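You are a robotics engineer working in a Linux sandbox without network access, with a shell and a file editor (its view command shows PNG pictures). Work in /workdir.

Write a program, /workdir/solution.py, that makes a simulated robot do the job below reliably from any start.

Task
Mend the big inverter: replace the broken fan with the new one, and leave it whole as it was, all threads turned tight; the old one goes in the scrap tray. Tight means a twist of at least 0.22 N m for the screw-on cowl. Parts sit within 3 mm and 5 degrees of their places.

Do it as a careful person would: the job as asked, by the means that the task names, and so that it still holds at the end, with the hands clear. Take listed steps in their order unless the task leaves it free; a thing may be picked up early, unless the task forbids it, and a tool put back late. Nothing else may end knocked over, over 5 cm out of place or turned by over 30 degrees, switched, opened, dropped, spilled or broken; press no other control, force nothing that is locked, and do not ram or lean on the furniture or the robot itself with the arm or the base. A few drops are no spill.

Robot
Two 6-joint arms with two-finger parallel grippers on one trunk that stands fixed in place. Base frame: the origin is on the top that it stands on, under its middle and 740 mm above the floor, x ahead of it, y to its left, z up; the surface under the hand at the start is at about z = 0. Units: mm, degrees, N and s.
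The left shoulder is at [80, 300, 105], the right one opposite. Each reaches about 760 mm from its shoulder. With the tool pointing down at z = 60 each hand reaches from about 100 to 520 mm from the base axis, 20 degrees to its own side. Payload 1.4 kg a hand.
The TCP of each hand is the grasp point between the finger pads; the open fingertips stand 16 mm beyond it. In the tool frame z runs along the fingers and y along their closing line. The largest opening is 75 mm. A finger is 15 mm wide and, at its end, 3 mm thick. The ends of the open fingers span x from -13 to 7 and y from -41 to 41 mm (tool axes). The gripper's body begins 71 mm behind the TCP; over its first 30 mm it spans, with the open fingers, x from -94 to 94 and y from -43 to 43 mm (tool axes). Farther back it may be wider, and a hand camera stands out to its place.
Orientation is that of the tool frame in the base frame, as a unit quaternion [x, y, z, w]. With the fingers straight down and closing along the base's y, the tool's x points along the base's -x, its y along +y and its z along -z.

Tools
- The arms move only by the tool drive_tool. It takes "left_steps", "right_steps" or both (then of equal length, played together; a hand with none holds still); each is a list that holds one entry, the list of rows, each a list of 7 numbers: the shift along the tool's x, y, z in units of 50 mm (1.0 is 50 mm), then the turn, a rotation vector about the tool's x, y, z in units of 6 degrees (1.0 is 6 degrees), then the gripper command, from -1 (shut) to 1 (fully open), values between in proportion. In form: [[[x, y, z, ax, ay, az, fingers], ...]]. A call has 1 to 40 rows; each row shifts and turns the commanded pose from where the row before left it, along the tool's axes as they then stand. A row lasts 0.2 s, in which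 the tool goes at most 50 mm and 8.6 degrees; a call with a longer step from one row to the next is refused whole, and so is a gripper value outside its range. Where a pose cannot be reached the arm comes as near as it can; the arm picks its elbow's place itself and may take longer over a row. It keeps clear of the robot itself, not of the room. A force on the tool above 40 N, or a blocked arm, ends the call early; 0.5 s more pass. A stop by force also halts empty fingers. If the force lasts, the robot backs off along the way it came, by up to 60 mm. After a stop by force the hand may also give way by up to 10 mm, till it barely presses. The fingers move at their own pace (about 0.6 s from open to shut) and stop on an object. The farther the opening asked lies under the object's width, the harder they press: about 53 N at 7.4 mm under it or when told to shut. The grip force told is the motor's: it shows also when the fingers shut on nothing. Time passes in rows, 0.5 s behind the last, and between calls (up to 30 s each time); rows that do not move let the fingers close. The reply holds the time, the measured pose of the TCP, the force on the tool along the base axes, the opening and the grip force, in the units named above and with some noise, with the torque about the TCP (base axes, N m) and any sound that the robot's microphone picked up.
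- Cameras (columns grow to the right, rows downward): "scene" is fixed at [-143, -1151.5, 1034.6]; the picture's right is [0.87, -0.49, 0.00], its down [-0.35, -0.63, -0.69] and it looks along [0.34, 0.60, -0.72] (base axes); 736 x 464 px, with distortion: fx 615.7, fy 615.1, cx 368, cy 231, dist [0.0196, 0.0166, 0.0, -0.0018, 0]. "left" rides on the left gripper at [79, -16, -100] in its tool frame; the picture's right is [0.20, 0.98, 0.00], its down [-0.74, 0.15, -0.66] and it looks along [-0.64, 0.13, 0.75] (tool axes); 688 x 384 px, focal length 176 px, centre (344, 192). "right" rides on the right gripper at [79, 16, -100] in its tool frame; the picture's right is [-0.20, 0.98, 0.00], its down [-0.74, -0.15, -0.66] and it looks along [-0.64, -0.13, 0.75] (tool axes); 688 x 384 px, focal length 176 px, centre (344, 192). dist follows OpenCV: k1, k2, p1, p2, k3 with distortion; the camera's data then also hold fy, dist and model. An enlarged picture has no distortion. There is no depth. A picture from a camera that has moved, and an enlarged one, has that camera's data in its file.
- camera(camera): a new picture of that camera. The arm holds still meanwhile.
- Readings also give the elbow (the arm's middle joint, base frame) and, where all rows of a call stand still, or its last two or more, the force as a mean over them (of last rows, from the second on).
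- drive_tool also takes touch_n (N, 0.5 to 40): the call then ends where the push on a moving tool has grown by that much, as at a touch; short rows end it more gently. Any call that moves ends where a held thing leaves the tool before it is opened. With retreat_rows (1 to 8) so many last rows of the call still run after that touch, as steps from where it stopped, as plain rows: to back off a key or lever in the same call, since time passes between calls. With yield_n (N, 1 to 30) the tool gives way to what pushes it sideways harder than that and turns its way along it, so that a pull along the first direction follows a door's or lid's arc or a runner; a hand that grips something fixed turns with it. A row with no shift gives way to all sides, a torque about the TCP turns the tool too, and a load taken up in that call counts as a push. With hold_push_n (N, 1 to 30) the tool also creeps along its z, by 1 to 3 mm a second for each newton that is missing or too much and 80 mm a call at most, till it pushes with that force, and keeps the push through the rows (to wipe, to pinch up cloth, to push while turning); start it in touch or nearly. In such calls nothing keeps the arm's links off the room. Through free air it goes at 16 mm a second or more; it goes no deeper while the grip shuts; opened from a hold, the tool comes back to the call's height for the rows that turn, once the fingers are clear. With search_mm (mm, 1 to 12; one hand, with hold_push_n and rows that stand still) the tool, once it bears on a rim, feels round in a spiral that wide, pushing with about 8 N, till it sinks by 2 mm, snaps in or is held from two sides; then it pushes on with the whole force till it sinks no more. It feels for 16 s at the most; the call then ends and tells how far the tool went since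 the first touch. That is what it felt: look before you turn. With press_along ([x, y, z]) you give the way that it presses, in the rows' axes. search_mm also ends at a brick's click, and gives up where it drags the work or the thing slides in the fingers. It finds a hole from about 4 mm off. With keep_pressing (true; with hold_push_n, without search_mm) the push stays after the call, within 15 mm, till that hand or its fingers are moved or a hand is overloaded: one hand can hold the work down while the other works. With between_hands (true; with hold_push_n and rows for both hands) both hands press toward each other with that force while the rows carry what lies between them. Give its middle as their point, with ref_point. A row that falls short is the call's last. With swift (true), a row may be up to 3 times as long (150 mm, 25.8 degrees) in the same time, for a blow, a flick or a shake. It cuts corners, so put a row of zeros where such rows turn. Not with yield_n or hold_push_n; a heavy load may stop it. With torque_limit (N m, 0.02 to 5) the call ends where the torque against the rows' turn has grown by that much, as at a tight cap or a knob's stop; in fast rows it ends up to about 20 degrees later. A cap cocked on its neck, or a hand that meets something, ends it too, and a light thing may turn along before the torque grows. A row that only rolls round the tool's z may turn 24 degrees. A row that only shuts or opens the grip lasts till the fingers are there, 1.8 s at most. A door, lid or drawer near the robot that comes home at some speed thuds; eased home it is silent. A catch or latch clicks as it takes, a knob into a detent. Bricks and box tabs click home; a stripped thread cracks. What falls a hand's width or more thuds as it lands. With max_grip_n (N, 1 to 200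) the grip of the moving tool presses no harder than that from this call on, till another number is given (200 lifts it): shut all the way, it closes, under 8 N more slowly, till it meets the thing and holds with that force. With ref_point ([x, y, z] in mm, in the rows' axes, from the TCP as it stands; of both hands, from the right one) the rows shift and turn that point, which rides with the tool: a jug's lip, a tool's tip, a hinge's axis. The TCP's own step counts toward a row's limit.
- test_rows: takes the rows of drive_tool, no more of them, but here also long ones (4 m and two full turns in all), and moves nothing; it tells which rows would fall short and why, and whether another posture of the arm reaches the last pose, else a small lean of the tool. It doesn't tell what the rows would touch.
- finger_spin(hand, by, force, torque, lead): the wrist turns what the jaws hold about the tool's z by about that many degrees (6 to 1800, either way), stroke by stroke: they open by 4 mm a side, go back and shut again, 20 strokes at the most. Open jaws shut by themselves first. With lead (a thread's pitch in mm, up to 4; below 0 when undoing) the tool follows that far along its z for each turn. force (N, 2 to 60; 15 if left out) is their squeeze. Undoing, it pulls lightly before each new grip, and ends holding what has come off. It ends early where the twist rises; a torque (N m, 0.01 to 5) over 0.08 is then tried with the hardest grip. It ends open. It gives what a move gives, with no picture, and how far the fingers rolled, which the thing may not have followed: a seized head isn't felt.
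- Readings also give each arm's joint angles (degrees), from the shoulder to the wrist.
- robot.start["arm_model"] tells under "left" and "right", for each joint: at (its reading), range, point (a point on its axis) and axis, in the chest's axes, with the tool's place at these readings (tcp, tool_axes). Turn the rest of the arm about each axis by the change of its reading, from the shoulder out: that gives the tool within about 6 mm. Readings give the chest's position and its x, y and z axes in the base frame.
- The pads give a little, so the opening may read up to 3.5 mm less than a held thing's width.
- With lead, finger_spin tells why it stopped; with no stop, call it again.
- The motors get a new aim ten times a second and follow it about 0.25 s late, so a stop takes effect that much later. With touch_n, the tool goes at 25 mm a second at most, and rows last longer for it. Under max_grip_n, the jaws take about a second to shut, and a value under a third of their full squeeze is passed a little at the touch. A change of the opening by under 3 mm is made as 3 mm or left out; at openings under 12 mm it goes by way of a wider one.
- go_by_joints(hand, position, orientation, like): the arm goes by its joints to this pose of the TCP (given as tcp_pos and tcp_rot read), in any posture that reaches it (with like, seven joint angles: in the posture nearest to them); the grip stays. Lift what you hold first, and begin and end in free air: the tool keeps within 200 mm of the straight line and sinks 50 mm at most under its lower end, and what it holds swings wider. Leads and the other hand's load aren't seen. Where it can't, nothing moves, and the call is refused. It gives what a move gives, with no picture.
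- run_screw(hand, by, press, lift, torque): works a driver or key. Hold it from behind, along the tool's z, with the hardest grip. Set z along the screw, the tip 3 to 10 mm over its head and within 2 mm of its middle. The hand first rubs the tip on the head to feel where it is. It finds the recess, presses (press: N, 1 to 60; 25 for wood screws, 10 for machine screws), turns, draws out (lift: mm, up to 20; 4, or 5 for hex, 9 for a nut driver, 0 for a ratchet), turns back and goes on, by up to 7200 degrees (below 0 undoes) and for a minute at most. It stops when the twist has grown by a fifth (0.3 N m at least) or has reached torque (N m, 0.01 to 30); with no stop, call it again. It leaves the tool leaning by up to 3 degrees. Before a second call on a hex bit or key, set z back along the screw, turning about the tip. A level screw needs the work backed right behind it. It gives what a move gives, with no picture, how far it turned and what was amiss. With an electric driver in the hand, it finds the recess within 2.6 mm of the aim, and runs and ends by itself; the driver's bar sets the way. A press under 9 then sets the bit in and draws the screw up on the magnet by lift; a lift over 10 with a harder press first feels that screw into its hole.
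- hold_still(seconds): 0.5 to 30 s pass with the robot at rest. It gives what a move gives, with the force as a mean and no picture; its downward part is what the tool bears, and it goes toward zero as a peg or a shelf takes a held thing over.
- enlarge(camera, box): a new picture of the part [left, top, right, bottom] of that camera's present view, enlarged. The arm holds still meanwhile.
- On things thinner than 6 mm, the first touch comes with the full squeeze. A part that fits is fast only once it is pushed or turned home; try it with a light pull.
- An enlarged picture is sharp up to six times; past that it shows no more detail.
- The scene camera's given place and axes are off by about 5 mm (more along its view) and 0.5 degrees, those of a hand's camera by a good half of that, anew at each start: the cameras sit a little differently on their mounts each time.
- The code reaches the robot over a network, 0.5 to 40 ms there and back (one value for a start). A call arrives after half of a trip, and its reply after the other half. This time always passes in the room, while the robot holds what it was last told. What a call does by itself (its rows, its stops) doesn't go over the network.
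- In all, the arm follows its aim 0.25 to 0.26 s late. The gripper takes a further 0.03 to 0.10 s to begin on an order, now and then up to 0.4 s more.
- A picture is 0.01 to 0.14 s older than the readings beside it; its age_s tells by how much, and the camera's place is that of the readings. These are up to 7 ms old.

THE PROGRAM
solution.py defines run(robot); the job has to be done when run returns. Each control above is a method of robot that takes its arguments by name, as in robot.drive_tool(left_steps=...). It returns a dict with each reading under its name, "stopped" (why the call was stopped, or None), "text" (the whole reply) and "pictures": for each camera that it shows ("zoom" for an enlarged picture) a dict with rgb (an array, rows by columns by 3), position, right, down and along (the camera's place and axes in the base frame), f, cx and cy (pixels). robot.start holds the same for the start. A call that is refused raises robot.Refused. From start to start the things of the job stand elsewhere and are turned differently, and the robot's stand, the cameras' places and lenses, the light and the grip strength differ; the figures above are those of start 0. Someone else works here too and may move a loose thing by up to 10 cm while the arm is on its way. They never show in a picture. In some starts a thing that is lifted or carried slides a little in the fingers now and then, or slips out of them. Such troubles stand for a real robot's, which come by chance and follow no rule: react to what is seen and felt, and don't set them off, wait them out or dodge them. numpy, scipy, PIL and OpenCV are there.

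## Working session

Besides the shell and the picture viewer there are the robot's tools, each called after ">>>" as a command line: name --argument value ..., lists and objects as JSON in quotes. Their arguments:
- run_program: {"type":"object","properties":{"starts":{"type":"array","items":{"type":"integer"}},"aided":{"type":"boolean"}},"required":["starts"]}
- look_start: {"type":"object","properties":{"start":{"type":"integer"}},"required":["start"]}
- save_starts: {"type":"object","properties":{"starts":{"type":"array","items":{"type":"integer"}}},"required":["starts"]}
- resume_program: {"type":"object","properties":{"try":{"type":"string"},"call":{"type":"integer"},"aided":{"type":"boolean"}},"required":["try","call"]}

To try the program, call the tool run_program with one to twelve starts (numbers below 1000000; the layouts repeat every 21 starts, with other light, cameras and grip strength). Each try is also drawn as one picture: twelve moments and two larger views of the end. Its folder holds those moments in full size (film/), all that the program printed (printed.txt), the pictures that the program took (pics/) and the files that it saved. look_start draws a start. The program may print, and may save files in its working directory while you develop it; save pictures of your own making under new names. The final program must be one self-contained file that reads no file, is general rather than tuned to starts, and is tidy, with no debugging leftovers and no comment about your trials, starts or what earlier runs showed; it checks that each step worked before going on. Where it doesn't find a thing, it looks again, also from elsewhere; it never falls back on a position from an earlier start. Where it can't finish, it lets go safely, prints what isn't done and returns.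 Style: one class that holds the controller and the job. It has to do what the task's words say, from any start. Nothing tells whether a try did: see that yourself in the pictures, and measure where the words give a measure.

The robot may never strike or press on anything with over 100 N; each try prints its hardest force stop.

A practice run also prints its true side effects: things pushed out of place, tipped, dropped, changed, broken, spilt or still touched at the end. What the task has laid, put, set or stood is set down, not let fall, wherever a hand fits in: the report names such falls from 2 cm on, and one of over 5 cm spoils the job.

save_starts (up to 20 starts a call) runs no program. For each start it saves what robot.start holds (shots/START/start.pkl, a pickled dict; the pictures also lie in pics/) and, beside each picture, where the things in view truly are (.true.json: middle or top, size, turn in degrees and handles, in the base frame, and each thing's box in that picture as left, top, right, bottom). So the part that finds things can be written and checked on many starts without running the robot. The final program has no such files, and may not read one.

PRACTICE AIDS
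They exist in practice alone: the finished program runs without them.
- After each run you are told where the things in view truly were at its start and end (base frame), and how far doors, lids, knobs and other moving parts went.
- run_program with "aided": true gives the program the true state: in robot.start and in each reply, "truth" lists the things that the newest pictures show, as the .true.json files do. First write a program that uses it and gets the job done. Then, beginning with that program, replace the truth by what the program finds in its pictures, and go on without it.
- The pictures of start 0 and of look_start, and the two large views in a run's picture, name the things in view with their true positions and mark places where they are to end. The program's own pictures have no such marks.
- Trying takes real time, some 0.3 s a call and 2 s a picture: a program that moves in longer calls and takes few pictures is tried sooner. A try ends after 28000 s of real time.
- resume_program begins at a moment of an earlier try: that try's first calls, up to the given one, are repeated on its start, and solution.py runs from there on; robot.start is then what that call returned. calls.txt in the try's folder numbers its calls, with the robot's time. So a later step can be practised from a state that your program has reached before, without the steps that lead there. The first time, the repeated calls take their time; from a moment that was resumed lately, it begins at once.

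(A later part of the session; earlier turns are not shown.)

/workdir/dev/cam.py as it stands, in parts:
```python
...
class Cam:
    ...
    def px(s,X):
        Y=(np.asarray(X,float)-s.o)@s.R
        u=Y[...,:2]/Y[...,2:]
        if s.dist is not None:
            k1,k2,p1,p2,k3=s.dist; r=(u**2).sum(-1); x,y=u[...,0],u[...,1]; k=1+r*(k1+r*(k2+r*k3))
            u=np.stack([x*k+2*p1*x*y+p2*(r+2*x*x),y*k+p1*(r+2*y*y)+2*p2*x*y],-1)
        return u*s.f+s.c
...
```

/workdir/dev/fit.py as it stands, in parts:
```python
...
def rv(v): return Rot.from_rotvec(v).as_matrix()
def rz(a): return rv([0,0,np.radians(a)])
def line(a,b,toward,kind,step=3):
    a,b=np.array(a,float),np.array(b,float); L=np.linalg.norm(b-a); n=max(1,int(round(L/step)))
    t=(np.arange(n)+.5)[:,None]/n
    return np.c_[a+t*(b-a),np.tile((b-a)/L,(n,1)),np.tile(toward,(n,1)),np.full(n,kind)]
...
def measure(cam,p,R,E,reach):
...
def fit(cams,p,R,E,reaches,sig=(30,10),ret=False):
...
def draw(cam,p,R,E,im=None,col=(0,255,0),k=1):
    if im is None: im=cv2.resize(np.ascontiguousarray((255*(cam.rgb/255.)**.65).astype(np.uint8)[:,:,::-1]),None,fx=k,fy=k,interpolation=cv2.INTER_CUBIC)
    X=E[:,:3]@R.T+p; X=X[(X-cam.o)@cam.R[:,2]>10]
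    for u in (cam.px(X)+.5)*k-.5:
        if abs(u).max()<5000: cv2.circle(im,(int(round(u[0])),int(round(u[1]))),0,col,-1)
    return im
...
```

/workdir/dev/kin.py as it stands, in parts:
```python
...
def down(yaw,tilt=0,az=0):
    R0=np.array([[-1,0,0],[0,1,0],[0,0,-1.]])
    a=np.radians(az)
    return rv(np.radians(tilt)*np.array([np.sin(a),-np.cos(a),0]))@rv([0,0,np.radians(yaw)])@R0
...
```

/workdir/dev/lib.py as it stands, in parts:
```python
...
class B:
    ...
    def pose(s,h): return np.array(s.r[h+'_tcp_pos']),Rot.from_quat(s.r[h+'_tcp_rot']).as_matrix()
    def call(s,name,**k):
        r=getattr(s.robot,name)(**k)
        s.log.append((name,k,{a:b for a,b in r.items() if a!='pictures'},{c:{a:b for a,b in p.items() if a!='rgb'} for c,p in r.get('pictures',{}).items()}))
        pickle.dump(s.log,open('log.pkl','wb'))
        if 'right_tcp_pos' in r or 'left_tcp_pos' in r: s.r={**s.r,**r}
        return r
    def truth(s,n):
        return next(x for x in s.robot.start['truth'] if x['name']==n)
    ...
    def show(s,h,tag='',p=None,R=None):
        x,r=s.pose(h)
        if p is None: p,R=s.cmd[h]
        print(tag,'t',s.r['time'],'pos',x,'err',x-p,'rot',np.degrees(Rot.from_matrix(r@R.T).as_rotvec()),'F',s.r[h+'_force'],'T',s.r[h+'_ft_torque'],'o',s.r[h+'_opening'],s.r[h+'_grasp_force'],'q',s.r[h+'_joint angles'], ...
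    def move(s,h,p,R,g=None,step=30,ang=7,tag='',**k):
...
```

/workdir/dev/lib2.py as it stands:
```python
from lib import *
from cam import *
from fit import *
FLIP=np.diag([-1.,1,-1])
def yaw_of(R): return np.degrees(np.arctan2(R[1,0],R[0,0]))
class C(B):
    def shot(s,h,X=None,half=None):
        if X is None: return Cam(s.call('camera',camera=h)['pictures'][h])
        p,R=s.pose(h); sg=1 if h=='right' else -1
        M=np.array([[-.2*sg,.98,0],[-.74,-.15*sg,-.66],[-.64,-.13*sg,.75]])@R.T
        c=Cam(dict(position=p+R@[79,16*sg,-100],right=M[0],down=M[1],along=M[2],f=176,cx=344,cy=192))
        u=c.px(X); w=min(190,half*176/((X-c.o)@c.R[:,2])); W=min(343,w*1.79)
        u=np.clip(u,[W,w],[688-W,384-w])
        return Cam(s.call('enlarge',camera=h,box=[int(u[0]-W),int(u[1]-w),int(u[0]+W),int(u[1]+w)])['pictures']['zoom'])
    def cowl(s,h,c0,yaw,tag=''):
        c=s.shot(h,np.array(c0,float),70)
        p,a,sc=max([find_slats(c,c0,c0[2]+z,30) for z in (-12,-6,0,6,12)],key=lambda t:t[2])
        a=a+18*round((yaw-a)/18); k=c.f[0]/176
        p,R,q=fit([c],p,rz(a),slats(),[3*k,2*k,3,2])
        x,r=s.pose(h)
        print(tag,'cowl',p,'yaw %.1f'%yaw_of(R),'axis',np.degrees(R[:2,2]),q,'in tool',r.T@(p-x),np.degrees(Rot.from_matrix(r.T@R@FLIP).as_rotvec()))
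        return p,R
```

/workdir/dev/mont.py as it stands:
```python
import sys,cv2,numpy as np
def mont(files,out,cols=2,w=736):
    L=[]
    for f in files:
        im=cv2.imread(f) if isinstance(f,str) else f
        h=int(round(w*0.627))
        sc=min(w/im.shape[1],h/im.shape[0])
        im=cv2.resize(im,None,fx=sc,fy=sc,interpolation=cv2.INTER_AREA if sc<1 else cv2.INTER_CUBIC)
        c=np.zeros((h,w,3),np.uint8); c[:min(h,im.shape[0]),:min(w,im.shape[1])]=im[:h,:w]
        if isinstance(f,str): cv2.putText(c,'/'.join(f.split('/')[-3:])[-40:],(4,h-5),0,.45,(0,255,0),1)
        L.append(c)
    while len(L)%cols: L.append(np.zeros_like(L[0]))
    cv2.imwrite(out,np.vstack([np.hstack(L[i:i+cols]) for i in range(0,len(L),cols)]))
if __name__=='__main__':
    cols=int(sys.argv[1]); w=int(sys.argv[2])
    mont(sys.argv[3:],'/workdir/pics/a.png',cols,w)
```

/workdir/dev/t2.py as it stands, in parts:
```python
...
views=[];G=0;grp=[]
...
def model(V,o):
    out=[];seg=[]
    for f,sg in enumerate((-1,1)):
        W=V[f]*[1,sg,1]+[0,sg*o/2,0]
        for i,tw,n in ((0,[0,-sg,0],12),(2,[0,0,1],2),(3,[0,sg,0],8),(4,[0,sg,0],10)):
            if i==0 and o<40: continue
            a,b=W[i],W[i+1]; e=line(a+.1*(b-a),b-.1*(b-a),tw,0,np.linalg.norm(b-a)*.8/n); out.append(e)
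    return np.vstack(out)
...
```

View /workdir/pics/a.png

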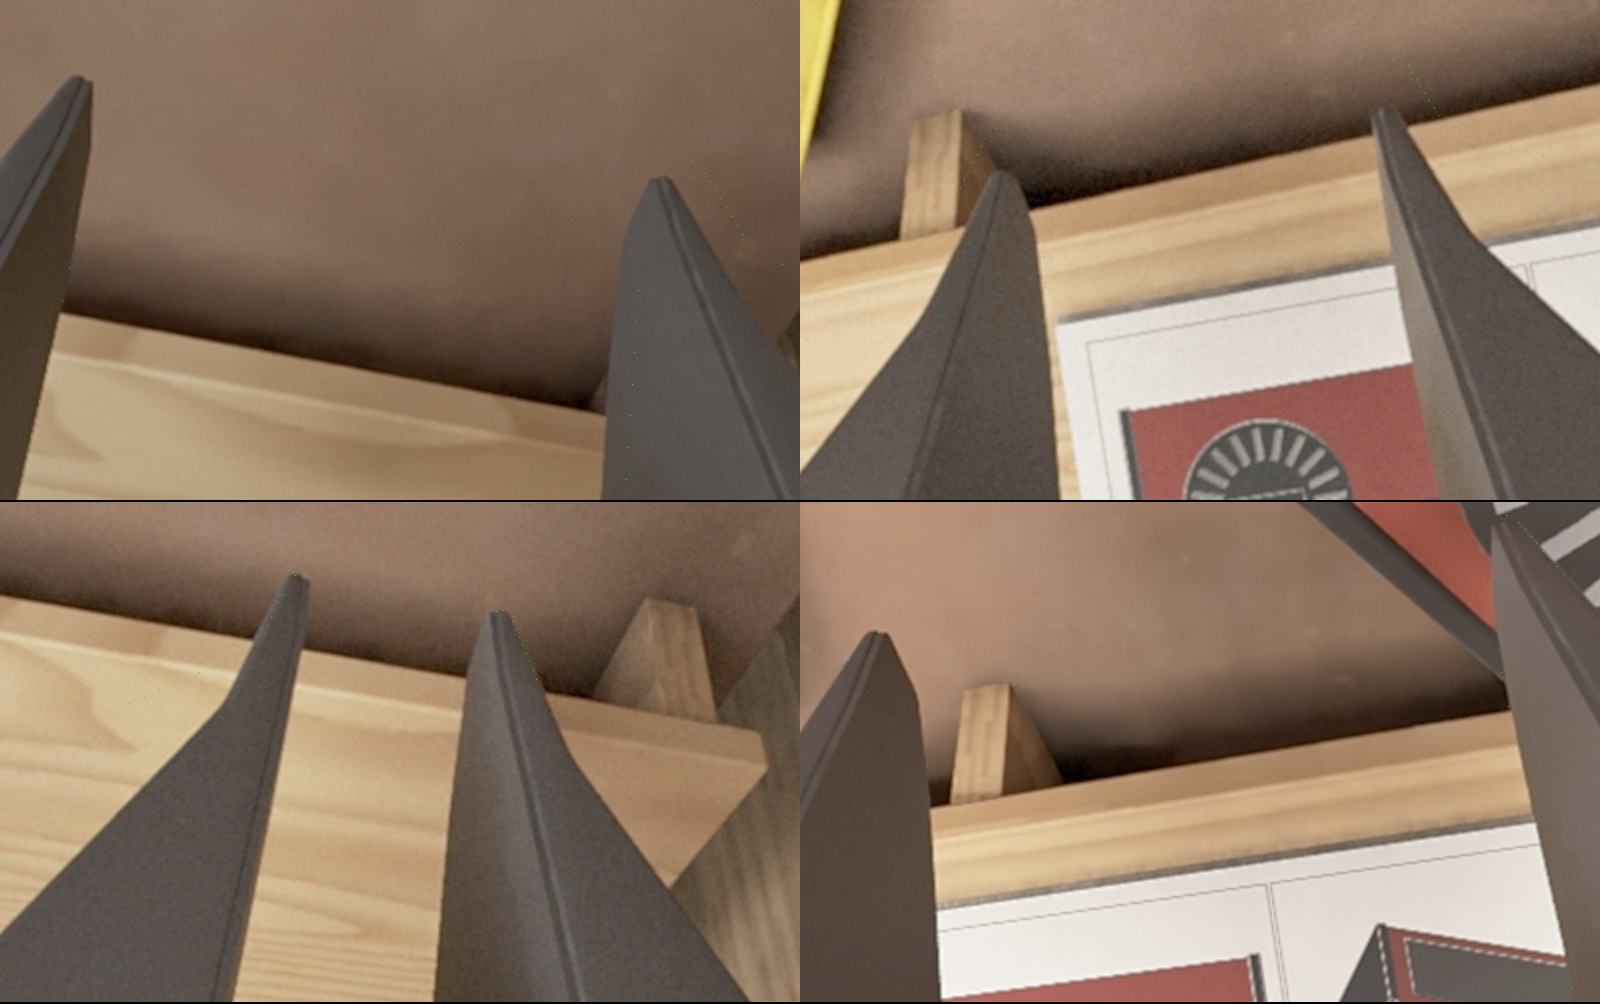

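```bash
cd /workdir/dev; cat >> fit.py <<'E'
def scores(cam,ps,R,E,blur,cap=4,parts=False):
    im=cv2.GaussianBlur(cam.rgb.astype(np.float32),(0,0),blur)
    X=E[:,:3]@R.T+ps[len(ps)//2]; u=cam.px(X); t=cam.px(X+.1*E[:,3:6]@R.T)-u; t/=np.linalg.norm(t,axis=1)[:,None]+1e-12
    n=np.c_[-t[:,1],t[:,0]]; n*=np.sign(((cam.px(X+.1*E[:,6:9]@R.T)-u)*n).sum(1))[:,None]
    U=cam.px((E[:,:3]@R.T)[None]+ps[:,None])
    f=lambda U: cv2.remap(im,U[...,0].astype(np.float32),U[...,1].astype(np.float32),cv2.INTER_LINEAR,borderMode=cv2.BORDER_REPLICATE)
    G=f(U+n*blur)-f(U-n*blur); k=E[:,9]
    g=np.where(k==0,G.mean(2),np.where(k==1,G[...,0]-.5*G[...,1]-.5*G[...,2],np.linalg.norm(G,axis=2)/1.7))
    return np.tanh(g/cap).mean(1)
def grid(*ax): return np.stack(np.meshgrid(*ax,indexing='ij'),-1).reshape(-1,len(ax)).astype(float)
E
cat > t3.py <<'E'
from t2 import *
P={'A1':[(194,75),(464,120),(246,80),(419,110)],'T':[(191,38),(481,88),(241,47),(434,81)],'K':[(132,100),(522,172),(191,113),(470,155)]}
def r0(x):
    out=[]
    for k,n in enumerate(P):
        for j,u in enumerate(P[n]):
            c,o,_=views[j//2]; sg=(-1,1)[j%2]
            out.append(c.px(x[3*k:3*k+3]*[1,sg,1]+[0,sg*o/2+x[9],0])-u)
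    return np.concatenate(out+[[(x[4]-1)*10,(x[1]-.3)*10]])
s=least_squares(r0,np.zeros(10),loss='soft_l1'); print(s.x,s.fun)
c,o,_=views[0]; A1,T,K=s.x[:9].reshape(3,3); oy=s.x[9]
def ony(u,y):
    d=c.R@np.r_[(np.array(u)-c.c)/c.f,1]; return (c.o+d*(-(y+o/2)+oy-c.o[1])/d[1]-[0,oy-o/2,0])*[1,-1,1]
A0=ony((130,372),2.0); print('A0',A0, 'pad near',ony((78,272),1.8))
def r1(x):
    return np.concatenate([views[i][0].px(x[:3]*[1,sg,1]+[0,sg*views[i][1]/2+oy,0])-u for i,sg,u in ((1,-1,(20,260)),(2,-1,(0,0)))][:1]+[[x[0]-22]])
Bo=least_squares(r1,[22,20,-35.]).x; print(Bo)
V0=np.array([A0,A1,T-[0,.6,0],T+[0,.6,0],K,Bo]); V=np.array([V0,V0]); off=np.zeros((G,6))
def coarse():
    done=set()
    for c,o,g in views:
        if g in done: continue
        done.add(g); gr=grid(*[np.arange(-7,7.1,1)]*3); sc=scores(c,gr,np.eye(3),model(V,o),max(1,c.f[0]/150),15); off[g,:3]=gr[sc.argmax()]
coarse(); print(off[:4])
for it,reach in enumerate((8,5,3,2,3,2,2)):
    if it==4: coarse()
    M=[]
    for c,o,g in views:
        r=max(2,reach*c.f[0]/526); ok,q,n,b=measure(c,off[g,:3],rv(off[g,3:]),model(V,o),r); M.append((ok,q,n,np.minimum(b/5,1)*(1 if c.f[0]>200 else .5)))
    def res(x):
        V=x[:36].reshape(2,6,3); off=x[36:].reshape(G,6); out=[]; mm={}
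        for (c,o,g),(ok,q,n,w) in zip(views,M):
            if o not in mm: mm[o]=model(V,o)[:,:3]
            r=((c.px(mm[o]@rv(off[g,3:]).T+off[g,:3])-q)*n).sum(1)*w*ok; s=max(.4,reach/4)
            out.append(r/s/np.sqrt(1+(r/s)**2))
        return np.concatenate(out+[((V-V0)/[6,6,4]).ravel(),(V[0]-V[1]).ravel()/.3,(off/[2,2,2,.005,.005,.005]).ravel()])
    S=least_squares(res,np.r_[V.ravel(),off.ravel()],max_nfev=8,x_scale='jac'); x=S.x; print(S.cost)
    V=x[:36].reshape(2,6,3); off=x[36:].reshape(G,6)
np.set_printoptions(precision=2)
print(V); print(np.c_[off[:,:3],np.degrees(off[:,3:])][:8]); print(off[::2,:3].mean(0),off[1::2,:3].mean(0),off[:,:3].std(0))
pickle.dump((V,off,grp),open('fing.pkl','wb'))
from mont import mont
mont([draw(c,off[g,:3],rv(off[g,3:]),model(V,o),k=1) for c,o,g in (views[0],views[4],views[8],views[9])],'../pics/a.png',2,688)
E
sed -i 's/cv2.circle(im,(int(round(u\[0\])),int(round(u\[1\]))),0,col,-1)/cv2.circle(im,(int(round(u[0])),int(round(u[1]))),1,col,-1)/' fit.py; time python3 t3.py
```

```text
tip -1 [-0.7 -3.3 19. ]
knee -1 [ -1.3 -10.3  -8.9]
far -1 [-4.2 -0.3  9. ]
tip 1 [ 4.6 -1.5 11. ]
far 1 [-4.6 -3.1  8.9]
knee 1 [  5.5   2.  -18.4]
[-8.6  0.3 14.4  2.8  1.  13.9 -2.3  9.1 -8.2 -1.3] [-0.5 -1.2 -1.  -2.2 -3.2  1.7  0.5  0.7 -0.2  0.4 -0.4  0.2  2.1  0.1  1.  -0.7 -0.1  3.6 -0.6 -8.6  0.3 -0.6  2.   0.7  0.2 -0.5]
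A0 [-55.8   2.  -44. ] pad near [  7.3   1.8 -57. ]
[ 22.   16.3 -65.2]
[[ 0. -1. -1.  0.  0.  0.]
 [-2. -1.  0.  0.  0.  0.]
 [ 4.  0.  1.  0.  0.  0.]
 [ 7.  3. -2.  0.  0.  0.]]
171.09476352003617
147.13879612999492
175.05729996504868
214.25047162258636
195.70489452336128
218.32340471032936
202.12939695748037
[[[-57.1    2.85 -43.3 ]
  [ -6.12  -0.52  13.48]
  [  6.84   2.4   13.41]
  [  6.5    2.8   13.39]
  [  6.19   7.74 -13.06]
  [ 11.08  25.58 -65.21]]

 [[-57.17   2.74 -43.25]
  [ -6.23  -0.68  13.57]
  [  6.84   2.38  13.38]
  [  6.53   2.95  13.32]
  [  6.29   7.74 -13.13]
  [ 11.09  25.58 -65.2 ]]]
[[-4.37 -1.43  0.72 -0.28 -0.26 -0.33]
 [-6.36 -1.4   1.99 -0.24 -0.14 -0.15]
 [ 1.4   0.3   0.07 -0.22 -0.2   0.2 ]
 [ 6.21  2.24 -3.02 -0.18 -0.12 -0.01]
 [-3.07 -0.75  0.91 -0.02  0.1   0.06]
 [-0.08 -1.15 -3.24  0.12  0.01 -0.06]
 [-1.24 -0.05 -0.67  0.04 -0.    0.  ]
 [-3.68  0.79  4.63  0.08 -0.01 -0.06]]
[-0.29 -0.59 -0.01] [ 0.36 -0.06 -0.13] [2.53 1.31 2.1 ]
real	1m5.629s
user	1m18.339s
sys	0m0.546s
```

View /workdir/pics/a.png

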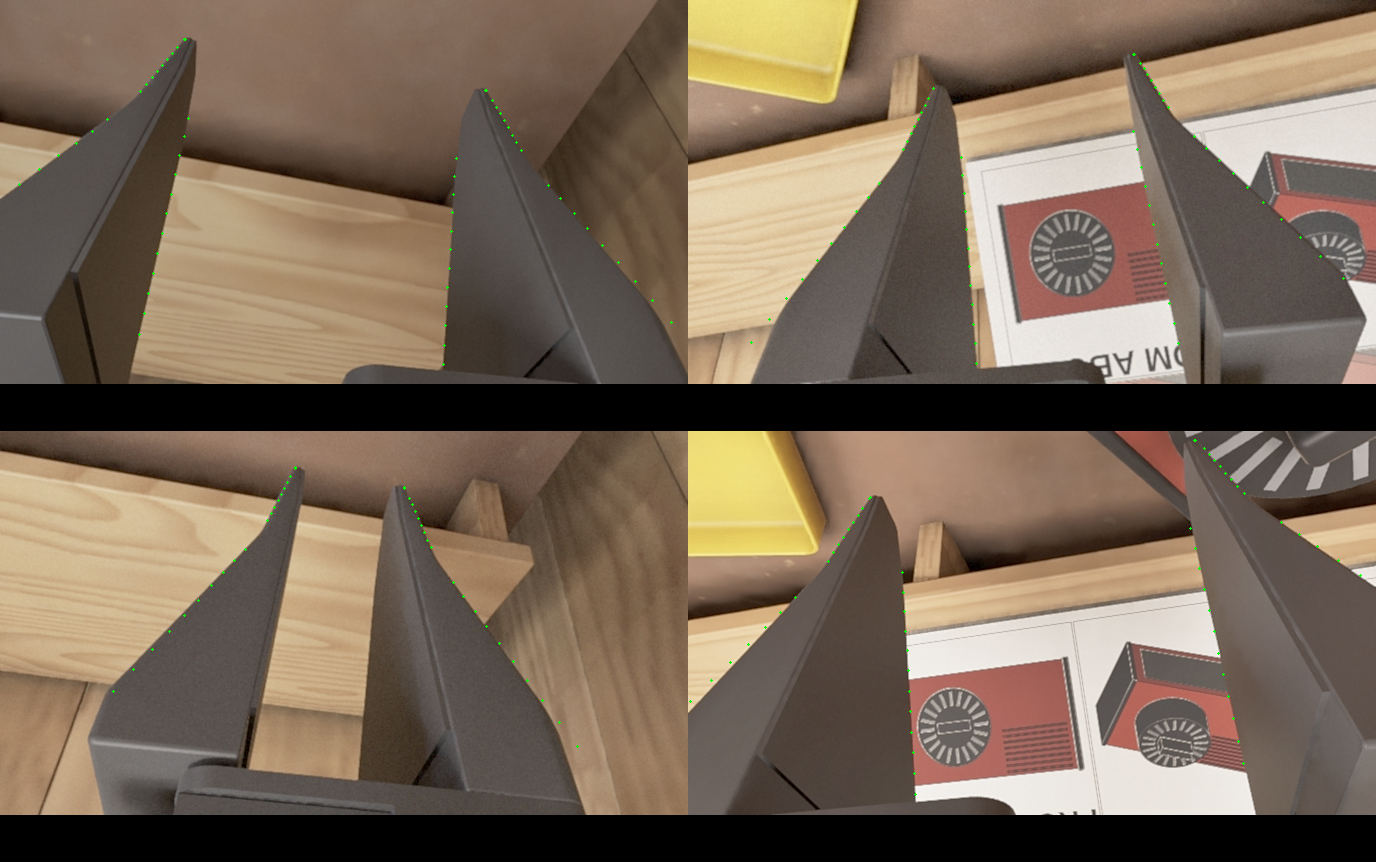

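```bash
cd /workdir/dev; cat > t3.py <<'E'
from t2 import *
np.set_printoptions(precision=2)
for c,o,g in views:
    if grp[g][1]=='left': c.o=c.o*[1,-1,1]; c.R=c.R*np.array([1,-1,1])[:,None]
views=[v for v in views if v[1]>70]
# per finger (far, near): inner base, inner corner, tip inner, tip outer, outer mid, knee
V0=np.array([[-24,1.2,-5],[-8.6,.3,15],[3,.3,15],[3,1.8,15],[3,4.5,3],[3,8,-8.]])
def model(V,o):
    out=[]
    for f,sg in enumerate((-1,1)):
        W=V[f]*[1,sg,1]+[0,sg*o/2,0]
        for i,tw,n in ((0,[0,-sg,0],10),(1,[0,-sg,0],4),(2,[0,0,1],2),(3,[0,sg,0],6),(4,[0,sg,0],6)):
            a,b=W[i],W[i+1]; e=line(a+.1*(b-a),b-.1*(b-a),tw,0,np.linalg.norm(b-a)*.8/n); out.append(e)
    return np.vstack(out)
V=np.array([V0,V0]); off=np.zeros((G,3))
def coarse():
    for c,o,g in views:
        gr=grid(*[np.arange(-7,7.1,.7)]*3); sc=scores(c,gr,np.eye(3),model(V,o),max(1,c.f[0]/200),15); off[g,:3]=gr[sc.argmax()]
coarse()
for it,reach in enumerate((6,4,3,2,3,2,2)):
    if it==4: coarse()
    M=[]
    for c,o,g in views:
        r=max(2,reach*c.f[0]/526); ok,q,n,b=measure(c,off[g,:3],np.eye(3),model(V,o),r); M.append((ok,q,n,np.minimum(b/5,1)*(1 if c.f[0]>200 else .25)))
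    def res(x):
        V=x[:36].reshape(2,6,3); off=x[36:].reshape(G,3); out=[]; mm=model(V,75.1)[:,:3]
        for (c,o,g),(ok,q,n,w) in zip(views,M):
            r=((c.px(mm+off[g,:3])-q)*n).sum(1)*w*ok; s=max(.4,reach/4)
            out.append(r/s/np.sqrt(1+(r/s)**2))
        return np.concatenate(out+[((V-V0)/3).ravel(),((V-V0)@[-.56,0,.82]).ravel()/.3,(V[:,3,1]-V[:,2,1]-1.5)*5,(V[:,3]-V[:,2])[:,[0,2]].ravel()*5,(off/3).ravel(),off.mean(0)*10])
    S=least_squares(res,np.r_[V.ravel(),off.ravel()],max_nfev=8,x_scale='jac'); x=S.x; print(S.cost)
    V=x[:36].reshape(2,6,3); off=x[36:].reshape(G,3)
print(V); print(off[:8]); print(off[::2,:3].mean(0),off[1::2,:3].mean(0),off[:,:3].std(0))
pickle.dump((V,off,grp),open('fing.pkl','wb'))
from mont import mont
mont([draw(c,off[g,:3],np.eye(3),model(V,o),k=2)[:400,270:1100] for c,o,g in views[:4]],'../pics/a.png',2,688)
E
time python3 t3.py
```

```text
tip -1 [-0.7 -3.3 19. ]
knee -1 [ -1.3 -10.3  -8.9]
far -1 [-4.2 -0.3  9. ]
tip 1 [ 4.6 -1.5 11. ]
far 1 [-4.6 -3.1  8.9]
knee 1 [  5.5   2.  -18.4]
55.364785337591165
50.918348863005924
57.676300003147716
69.08678182367619
91.06563098661366
86.07330827890621
72.13431817106272
[[[-24.12   0.61  -5.08]
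  [ -6.21   0.83  16.63]
  [  5.58   1.04  16.79]
  [  5.68   2.74  16.77]
  [  4.89   5.99   4.28]
  [  3.95   9.05  -7.36]]

 [[-23.84   0.75  -4.9 ]
  [ -4.75   0.64  17.62]
  [  5.09   1.53  16.43]
  [  5.14   3.21  16.44]
  [  4.83   5.85   4.25]
  [  3.74   8.54  -7.5 ]]]
[[-4.52  0.99  1.08]
 [-6.7  -1.73  2.98]
 [ 1.25 -0.18  0.27]
 [ 5.95  1.99 -2.06]
 [-0.28 -0.52 -2.65]
 [-0.2  -1.6  -2.89]
 [-1.66 -0.3   0.11]
 [-4.25  0.52  6.19]]
[-0.31 -0.02 -0.15] [0.36 0.02 0.17] [2.32 1.58 2.13]
real	0m16.495s
user	0m22.715s
sys	0m0.468s
```

View /workdir/pics/a.png

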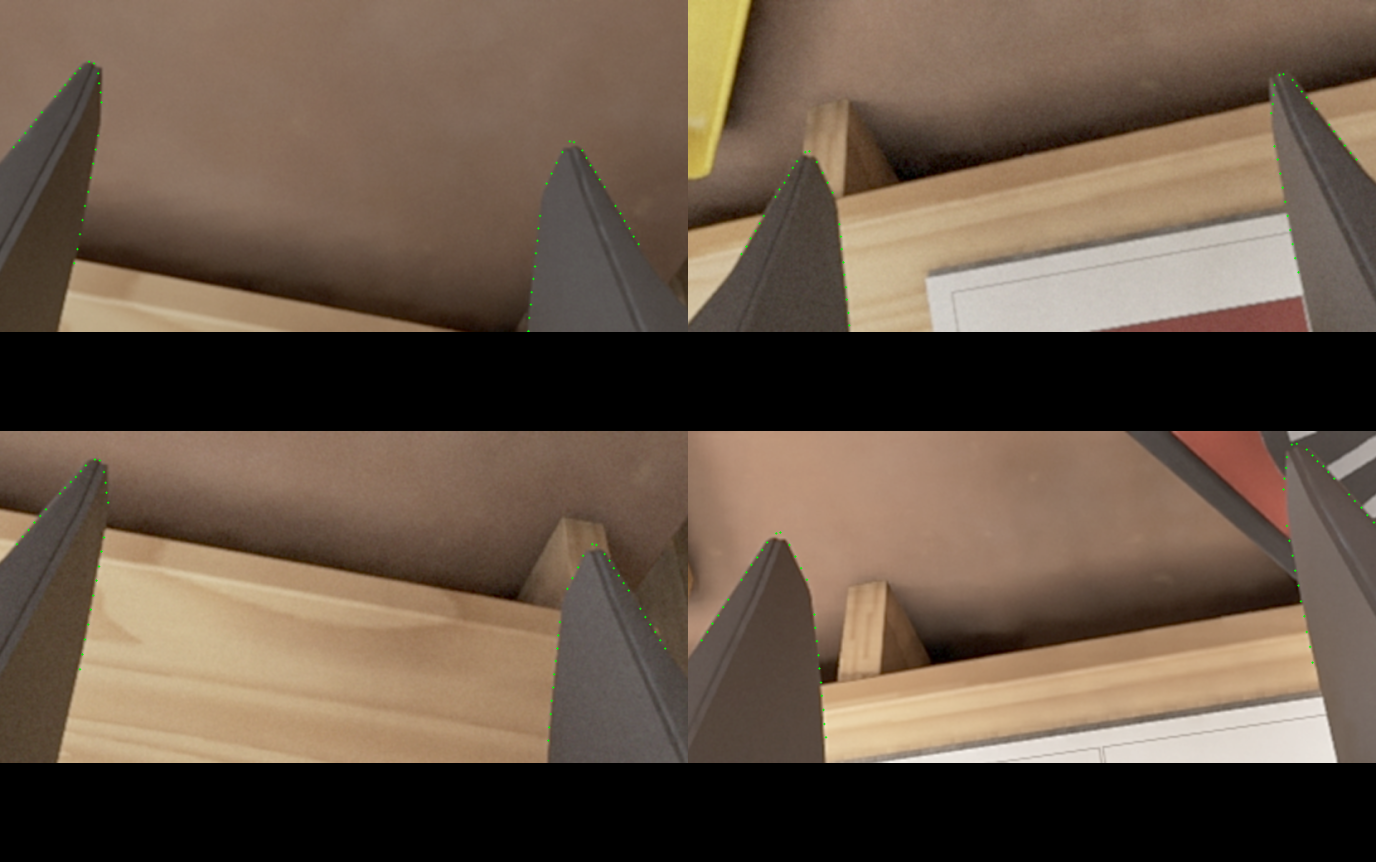

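```bash
cd /workdir/dev
python3 - <<'E'
s=open('lib2.py').read()
s=s.replace("class C(B):\n",'''import sys
LOG=open('log.txt','w',buffering=1)
import builtins; _p=builtins.print
def _print(*a,**k): _p(*a,file=LOG)
builtins.print=_print
FV=np.array([[[-24.1,.6,-5.1],[-6.2,.8,16.6],[5.6,1.05,16.8],[5.7,2.75,16.8],[4.9,6,4.3],[3.95,9.05,-7.4]],[[-23.8,.75,-4.9],[-4.75,.65,17.6],[5.1,1.5,16.45],[5.15,3.2,16.45],[4.8,5.85,4.25],[3.75,8.55,-7.5]]])
def fingers(h,o):
    out=[]
    for V,sg in zip(FV,(-1,1) if h=='right' else (1,-1)):
        W=V*[1,sg,1]+[0,sg*o/2,0]
        for i,tw,n in ((0,[0,-sg,0],10),(1,[0,-sg,0],4),(2,[0,0,1],2),(3,[0,sg,0],6),(4,[0,sg,0],6)):
            a,b=W[i],W[i+1]; out.append(line(a+.1*(b-a),b-.1*(b-a),tw,0,np.linalg.norm(b-a)*.8/n))
    return np.vstack(out)
class C(B):
    off={'left':np.zeros(3),'right':np.zeros(3)}
    def calibrate(s,h):
        c=Cam(s.call('enlarge',camera=h,box=[248,142,440,249])['pictures']['zoom']); p,R=s.pose(h)
        c.o=R.T@(c.o-p); c.R=R.T@c.R; E=fingers(h,s.r[h+'_opening'])
        gr=grid(*[np.arange(-9,9.1,.75)]*3); sc=scores(c,gr,np.eye(3),E,3,15)
        o,r,q=fit([c],gr[sc.argmax()],np.eye(3),E,[5,3,2],(5,.3)); print('calib',o+(r-np.eye(3))@[0,0,10],sc.max(),q)
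        s.off[h]=o+(r-np.eye(3))@[0,0,10]
    def shot(s,h,X=None,half=None):
        c=s.shot0(h,X,half); c.o=c.o-s.pose(h)[1]@s.off[h]; return c
''').replace("    def shot(s,h,X=None,half=None):\n        if X is None","    def shot0(s,h,X=None,half=None):\n        if X is None")
open('lib2.py','w').write(s)
s=open('lib.py').read()
s=s.replace(",'q',s.r[h+'_joint angles'],s.r['stopped'])",",s.r['stopped'] or '',[l for l in s.r['text'].split('\\n') if 'sound' in l or 'hear' in l] or '')").replace("'t',s.r['time'],'pos',x","len(s.log),x")
open('lib.py','w').write(s)
E
cat > ../solution.py <<'E'
import sys; sys.path.insert(0,'/workdir/dev')
from lib2 import *
def run(robot):
    b=C(robot); h='right'
    t=b.truth('screw-on cowl'); c=np.array(t['centre']); c[2]=130; yaw=t['yaw']
    p,R=b.pose(h)
    b.calibrate(h)
    b.move(h,p+[0,0,70],down(0,15))
    b.move(h,[c[0],c[1],200],down(0,15))
    b.move(h,[c[0],c[1],185],down(yaw,8,30))
    p,R=b.cowl(h,c,yaw)
    b.move(h,p+R@[0,0,42],R@FLIP,g=.2)
    p,R=b.cowl(h,p,yaw_of(R))
    for k in range(8):
        b.move(h,p+R@[0,0,22],R@FLIP,step=8)
        b.move(h,*b.cmd[h],g=-1,max_grip_n=40)
        for a in (90,180):
            b.move(h,p+R@[0,0,22+a/360*3],R@rz(a)@FLIP,ang=8,tag=a)
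        b.move(h,p+R@[0,0,30],R@rz(a)@FLIP,step=3,tag='pull')
        if b.r[h+'_force'][2]>-9 and k>2: break
        b.move(h,p+R@[0,0,23.5],R@rz(a)@FLIP,step=3)
        b.move(h,*b.cmd[h],g=.8)
        b.move(h,p+R@[0,0,26],R@rz(90)@FLIP,ang=8.5)
        b.move(h,p+R@[0,0,26],R@FLIP,ang=8.5)
        p,R=b.cowl(h,p,yaw_of(R),'free')
    b.call('enlarge',camera='scene',box=[320,180,480,300])
E
```

```text
(no output)
```

>>> run_program --starts '[8]' --aided true

```text
start 8: the program ran to its end; ended at 90 s after 53 calls; force stops 0; side effects: mend cowl is still touched; picture: runs/008_start8/film.png
truly, at the start (base frame, mm): big inverter middle [243.0, -153.0, 49.0], turned -78.0 degrees; new fan middle [460.0, 61.0, 21.0], turned -74.0 degrees; screw-on cowl middle [252.0, -197.0, 118.0], turned -77.0 degrees; mend scrap top [435.0, -467.0, 4.0], turned -127.0 degrees; scrap tray middle [435.0, -467.0, 15.0], turned -127.0 degrees; leaflet middle [658.0, -163.0, 203.0], turned -92.0 degrees
truly, at the end (base frame, mm): big inverter middle [243.0, -153.0, 49.0], turned -78.0 degrees; new fan middle [460.0, 61.0, 21.0], turned -74.0 degrees; screw-on cowl middle [250.0, -196.0, 128.0], turned 101.0 degrees; scrap tray middle [435.0, -467.0, 15.0], turned -127.0 degrees; leaflet middle [658.0, -163.0, 203.0], turned -92.0 degrees
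```

```bash
cd /workdir; d=$(ls -d runs/* | tail -1); grep -E "calib|cowl|pull|180|^90" $d/log.txt | cut -c1-170
```

```text
calib [-6.9 -1.2 -0.4] 0.44899267 (24, 27, 0.2252923092517987)
 cowl [ 250.6 -204.5  119.8] yaw -75.5 axis [3.  2.7] (219, 221, 0.17032107155942902) in tool [ -7.3 -12.6  63.1] [11.8 -3.3 -0.5]
 cowl [ 250.4 -203.9  122.7] yaw -74.7 axis [3.2 2.9] (201, 213, 0.14753208515600422) in tool [-1.8 -2.9 37.7] [ 1.4 -0.7 -0.6]
90 10 [ 254.7 -203.9  148.2] err [ 3.  -1.2  2.9] rot [-0.7 -1.6 -1.7] F [1.1, -1.9, 10.4] T [0.06, -0.27, -0.11] o 13.6 32.2  
180 11 [ 257.7 -204.9  149.1] err [ 6.  -2.2  3. ] rot [-1.1 -2.3 -1.2] F [4.5, 0.2, 4.9] T [0.17, 0.09, -0.08] o 13.6 33.0  
pull 12 [ 257.6 -204.8  150.1] err [ 5.5 -2.4 -2.5] rot [-1.3 -1.5 -0.3] F [-1.9, -7.5, -19.2] T [-0.06, 0.01, -0.09] o 13.6 32.3  
free cowl [ 251.4 -203.6  124.3] yaw -75.2 axis [3.2 2.8] (205, 209, 0.16990043603593208) in tool [-1.   0.3 24.9] [ 0.4 -0.1  2.4]
90 20 [ 254.8 -203.8  150.7] err [ 2.1 -1.3  3.7] rot [-0.6 -1.2 -1.6] F [-0.7, -0.9, 8.8] T [0.0, -0.22, -0.11] o 13.6 31.7  
180 21 [ 258.  -205.   151.5] err [ 5.3 -2.5  3.7] rot [-1.  -1.9 -1.7] F [4.1, 1.7, 4.1] T [-0.08, -0.07, -0.04] o 13.6 32.3  
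pull 22 [ 257.8 -205.   152.5] err [ 4.7 -2.8 -1.7] rot [-1.1 -1.1 -0.4] F [-1.6, -7.5, -20.2] T [-0.09, 0.0, -0.13] o 13.6 31.2  
free cowl [ 251.7 -203.6  125.6] yaw -75.7 axis [3.2 2.9] (201, 208, 0.1651252701606153) in tool [-0.8  0.4 25.6] [ 0.4 -0.2  2.4]
90 30 [ 254.6 -203.9  152.2] err [ 1.6 -1.4  3.9] rot [-0.6 -1.4 -1.7] F [1.6, -1.2, 12.9] T [0.01, -0.02, -0.11] o 13.6 32.9  
180 31 [ 258.2 -204.8  153.3] err [ 5.2 -2.4  4.2] rot [-1.  -2.  -1.8] F [3.7, 0.3, 5.2] T [0.09, -0.05, -0.12] o 13.6 33.1  
pull 32 [ 257.7 -205.1  154.6] err [ 4.3 -3.  -0.9] rot [-1.4 -1.2 -0.3] F [-1.9, -7.3, -19.2] T [-0.05, -0.05, -0.12] o 13.6 33.6  
free cowl [ 251.8 -204.   127.3] yaw -76.1 axis [3.2 2.9] (208, 210, 0.19850761260603542) in tool [-1.2 -0.6 26.3] [ 0.3 -0.1  2.6]
90 40 [ 255.3 -203.7  154.9] err [ 2.2 -0.8  4.9] rot [-0.4 -1.6 -1.6] F [1.8, 0.0, 13.7] T [-0.05, -0.04, -0.12] o 13.6 32.1  
180 41 [ 257.9 -204.6  155.8] err [ 4.8 -1.8  5.1] rot [-0.7 -2.  -1.5] F [3.9, 2.3, 6.7] T [-0.2, 0.02, -0.07] o 13.6 32.4  
pull 42 [ 257.8 -204.5  156.7] err [ 4.3 -2.  -0.5] rot [-0.8 -1.  -0.2] F [-1.2, -8.7, -18.8] T [0.02, -0.02, -0.09] o 13.6 32.6  
free cowl [ 251.5 -203.8  128.5] yaw -76.3 axis [3.3 3. ] (211, 213, 0.19659617423922238) in tool [-0.4 -0.9 27.6] [ 0.2 -0.2  2. ]
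90 50 [ 254.  -203.   156.8] err [ 1.2 -0.3  5.6] rot [-0.4 -1.2 -2.1] F [2.6, -1.6, 13.5] T [0.07, 0.19, -0.26] o 13.6 32.8  
180 51 [ 257.4 -204.   157.5] err [ 4.6 -1.4  5.6] rot [-1.  -2.  -1.6] F [3.4, -0.4, 5.5] T [0.15, -0.08, -0.14] o 13.6 32.6  
pull 52 [ 256.4 -203.8  161.4] err [ 3.2 -1.5  3. ] rot [-0.7 -1.2 -0.1] F [-1.9, -3.3, -3.8] T [-0.05, -0.08, -0.04] o 13.6 32.2  
```

```bash
cd /workdir; tail -3 runs/008_start8/calls.txt | cut -c1-200; cat > solution.py <<'E'
import sys; sys.path.insert(0,'/workdir/dev')
from lib2 import *
def run(robot):
    b=C(robot); h='right'; b.g[h]=-1; b.off[h]=np.array([-6.7,-1.7,3.])
    p,R=b.pose(h)
    b.move(h,p+[0,0,10],R,step=5)
    b.move(h,p+[0,0,12],rz(-75)@R,step=5)
    p,R=b.cmd[h]; az=np.radians(28); T=rv(np.radians(6)*np.array([np.sin(az),-np.cos(az),0]))
    b.move(h,p+[0,0,20],T@R,step=5)
    b.call('enlarge',camera='scene',box=[320,170,480,300])
    b.move(h,p+[0,0,45],T@T@R,step=5)
    b.call('enlarge',camera='scene',box=[320,170,480,300])
    b.move(h,[330,-340,215],T@T@rz(-30)@R,step=15)
    b.move(h,[300,-350,90],rz(-30)@R,step=15)
    b.call('enlarge',camera='scene',box=[345,215,455,305])
    b.move(h,[300,-350,45],rz(-30)@R,step=3,touch_n=6)
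    b.cmd[h]=b.pose(h)
    b.move(h,*b.cmd[h],g=.5)
    b.move(h,b.cmd[h][0]+[0,0,120],down(0,5))
    b.move(h,[252,-205,180],down(20,5,28),g=1)
    b.shot(h,np.array([252,-204,95.]),70)
    b.move(h,[272,-195,180],down(-50,5,28),g=1)
    b.shot(h,np.array([252,-204,95.]),70)
E
```

```text
51 88.8 s drive_tool
52 89.9 s drive_tool
53 90.0 s enlarge
```

>>> resume_program --try "008_start8" --call 52 --aided true

```text
start 8: the program ran to its end; ended at 108 s after 16 calls; force stops 1, the hardest at 56 N; side effects: mend inverter is still touched; picture: runs/009_start8/film.png
truly, at the start (base frame, mm): big inverter middle [243.0, -153.0, 49.0], turned -78.0 degrees; new fan middle [460.0, 61.0, 21.0], turned -74.0 degrees; screw-on cowl middle [252.0, -197.0, 118.0], turned -77.0 degrees; mend scrap top [435.0, -467.0, 4.0], turned -127.0 degrees; scrap tray middle [435.0, -467.0, 15.0], turned -127.0 degrees; leaflet middle [658.0, -163.0, 203.0], turned -92.0 degrees
truly, at the end (base frame, mm): big inverter middle [243.0, -153.0, 49.0], turned -78.0 degrees; dust filter middle [253.0, -196.0, 102.0], turned -80.0 degrees; new fan middle [460.0, 61.0, 21.0], turned -74.0 degrees; screw-on cowl middle [368.0, -536.0, 55.0], turned -18.0 degrees; mend scrap top [435.0, -467.0, 4.0], turned -127.0 degrees; scrap tray middle [435.0, -467.0, 15.0], turned -127.0 degrees; leaflet middle [658.0, -163.0, 203.0], turned -92.0 degrees
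```

```bash
cd /workdir; d=$(ls -d runs/* | tail -1); cat $d/log.txt | cut -c1-250; python3 dev/mont.py 2 736 $(ls $d/pics/*zoom.png | tail -5)
```

```text
 1 [ 256.4 -203.3  162.3] err [-0.1  0.5 -9.1] rot [0.  0.  0.1] F [-1.8, -2.7, -4.0] T [-0.03, -0.06, -0.02] o 13.6 31.9  
 2 [ 256.8 -206.1  163.6] err [ 0.3 -2.3 -9.8] rot [-0.3  0.3  2.3] F [1.3, -0.2, -0.9] T [-0.11, -0.07, 0.1] o 13.6 32.8  
 3 [ 255.5 -202.9  182.8] err [ -1.    0.9 -10.6] rot [0.3 0.9 0.7] F [-0.5, -0.2, -3.3] T [-0.05, -0.07, 0.03] o 13.6 32.5  
 5 [ 255.9 -202.9  206.5] err [ -0.6   0.9 -11.9] rot [0.2 0.5 0.5] F [0.1, -0.9, -4.4] T [-0.01, -0.05, 0.05] o 13.6 32.4  
 7 [ 298.5 -283.7  203.2] err [-31.5  56.3 -11.8] rot [-2.2 -0.4 11.8] F [-2.4, 0.3, -3.4] T [-0.02, -0.02, -0.05] o 13.6 32.4  
 8 [ 291.3 -289.2  146.7] err [-8.7 60.8 56.7] rot [ 3.2 -8.5 10.6] F [0.2, -1.3, 7.9] T [0.42, 0.1, -0.07] o 15.6 30.1 stopped in row 7 (right hand): the force on the tool passed its limit at 56 N (the readings are from after the stop); the commande
 10 [ 291.5 -286.6  149.4] err [ -8.5  63.4 104.4] rot [ 4.1 -8.7 10.4] F [0.4, -1.9, 6.2] T [0.42, -0.07, -0.02] o 13.9 50.4 stopped in row 2 (right hand): the force on the tool changed by as much as was asked; the commanded pose now lies on the row
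 11 [ 293.9 -288.2  149.5] err [ 2.4 -1.6  0.1] rot [-0.4 -0.4  0.1] F [-2.0, -1.6, 2.9] T [0.14, -0.03, 0.01] o 56.1 0.1  
 12 [ 295.7 -287.6  197. ] err [  4.2  -1.  -72.4] rot [ 3.6 -1.3  6.4] F [-3.4, -1.0, -3.3] T [0.08, -0.04, 0.07] o 56.1 0.1  
 13 [ 240.4 -214.9  117.5] err [-11.6  -9.9 -62.5] rot [0.8 0.3 6.2] F [-0.3, -2.5, 18.1] T [-0.44, -0.45, 0.03] o 75.1 0.1  
 15 [ 272.3 -222.1  112.9] err [  0.3 -27.1 -67.1] rot [-5.8 -3.7 10.7] F [4.8, -14.2, 23.8] T [-0.66, 0.26, 0.54] o 75.1 0.2  
```

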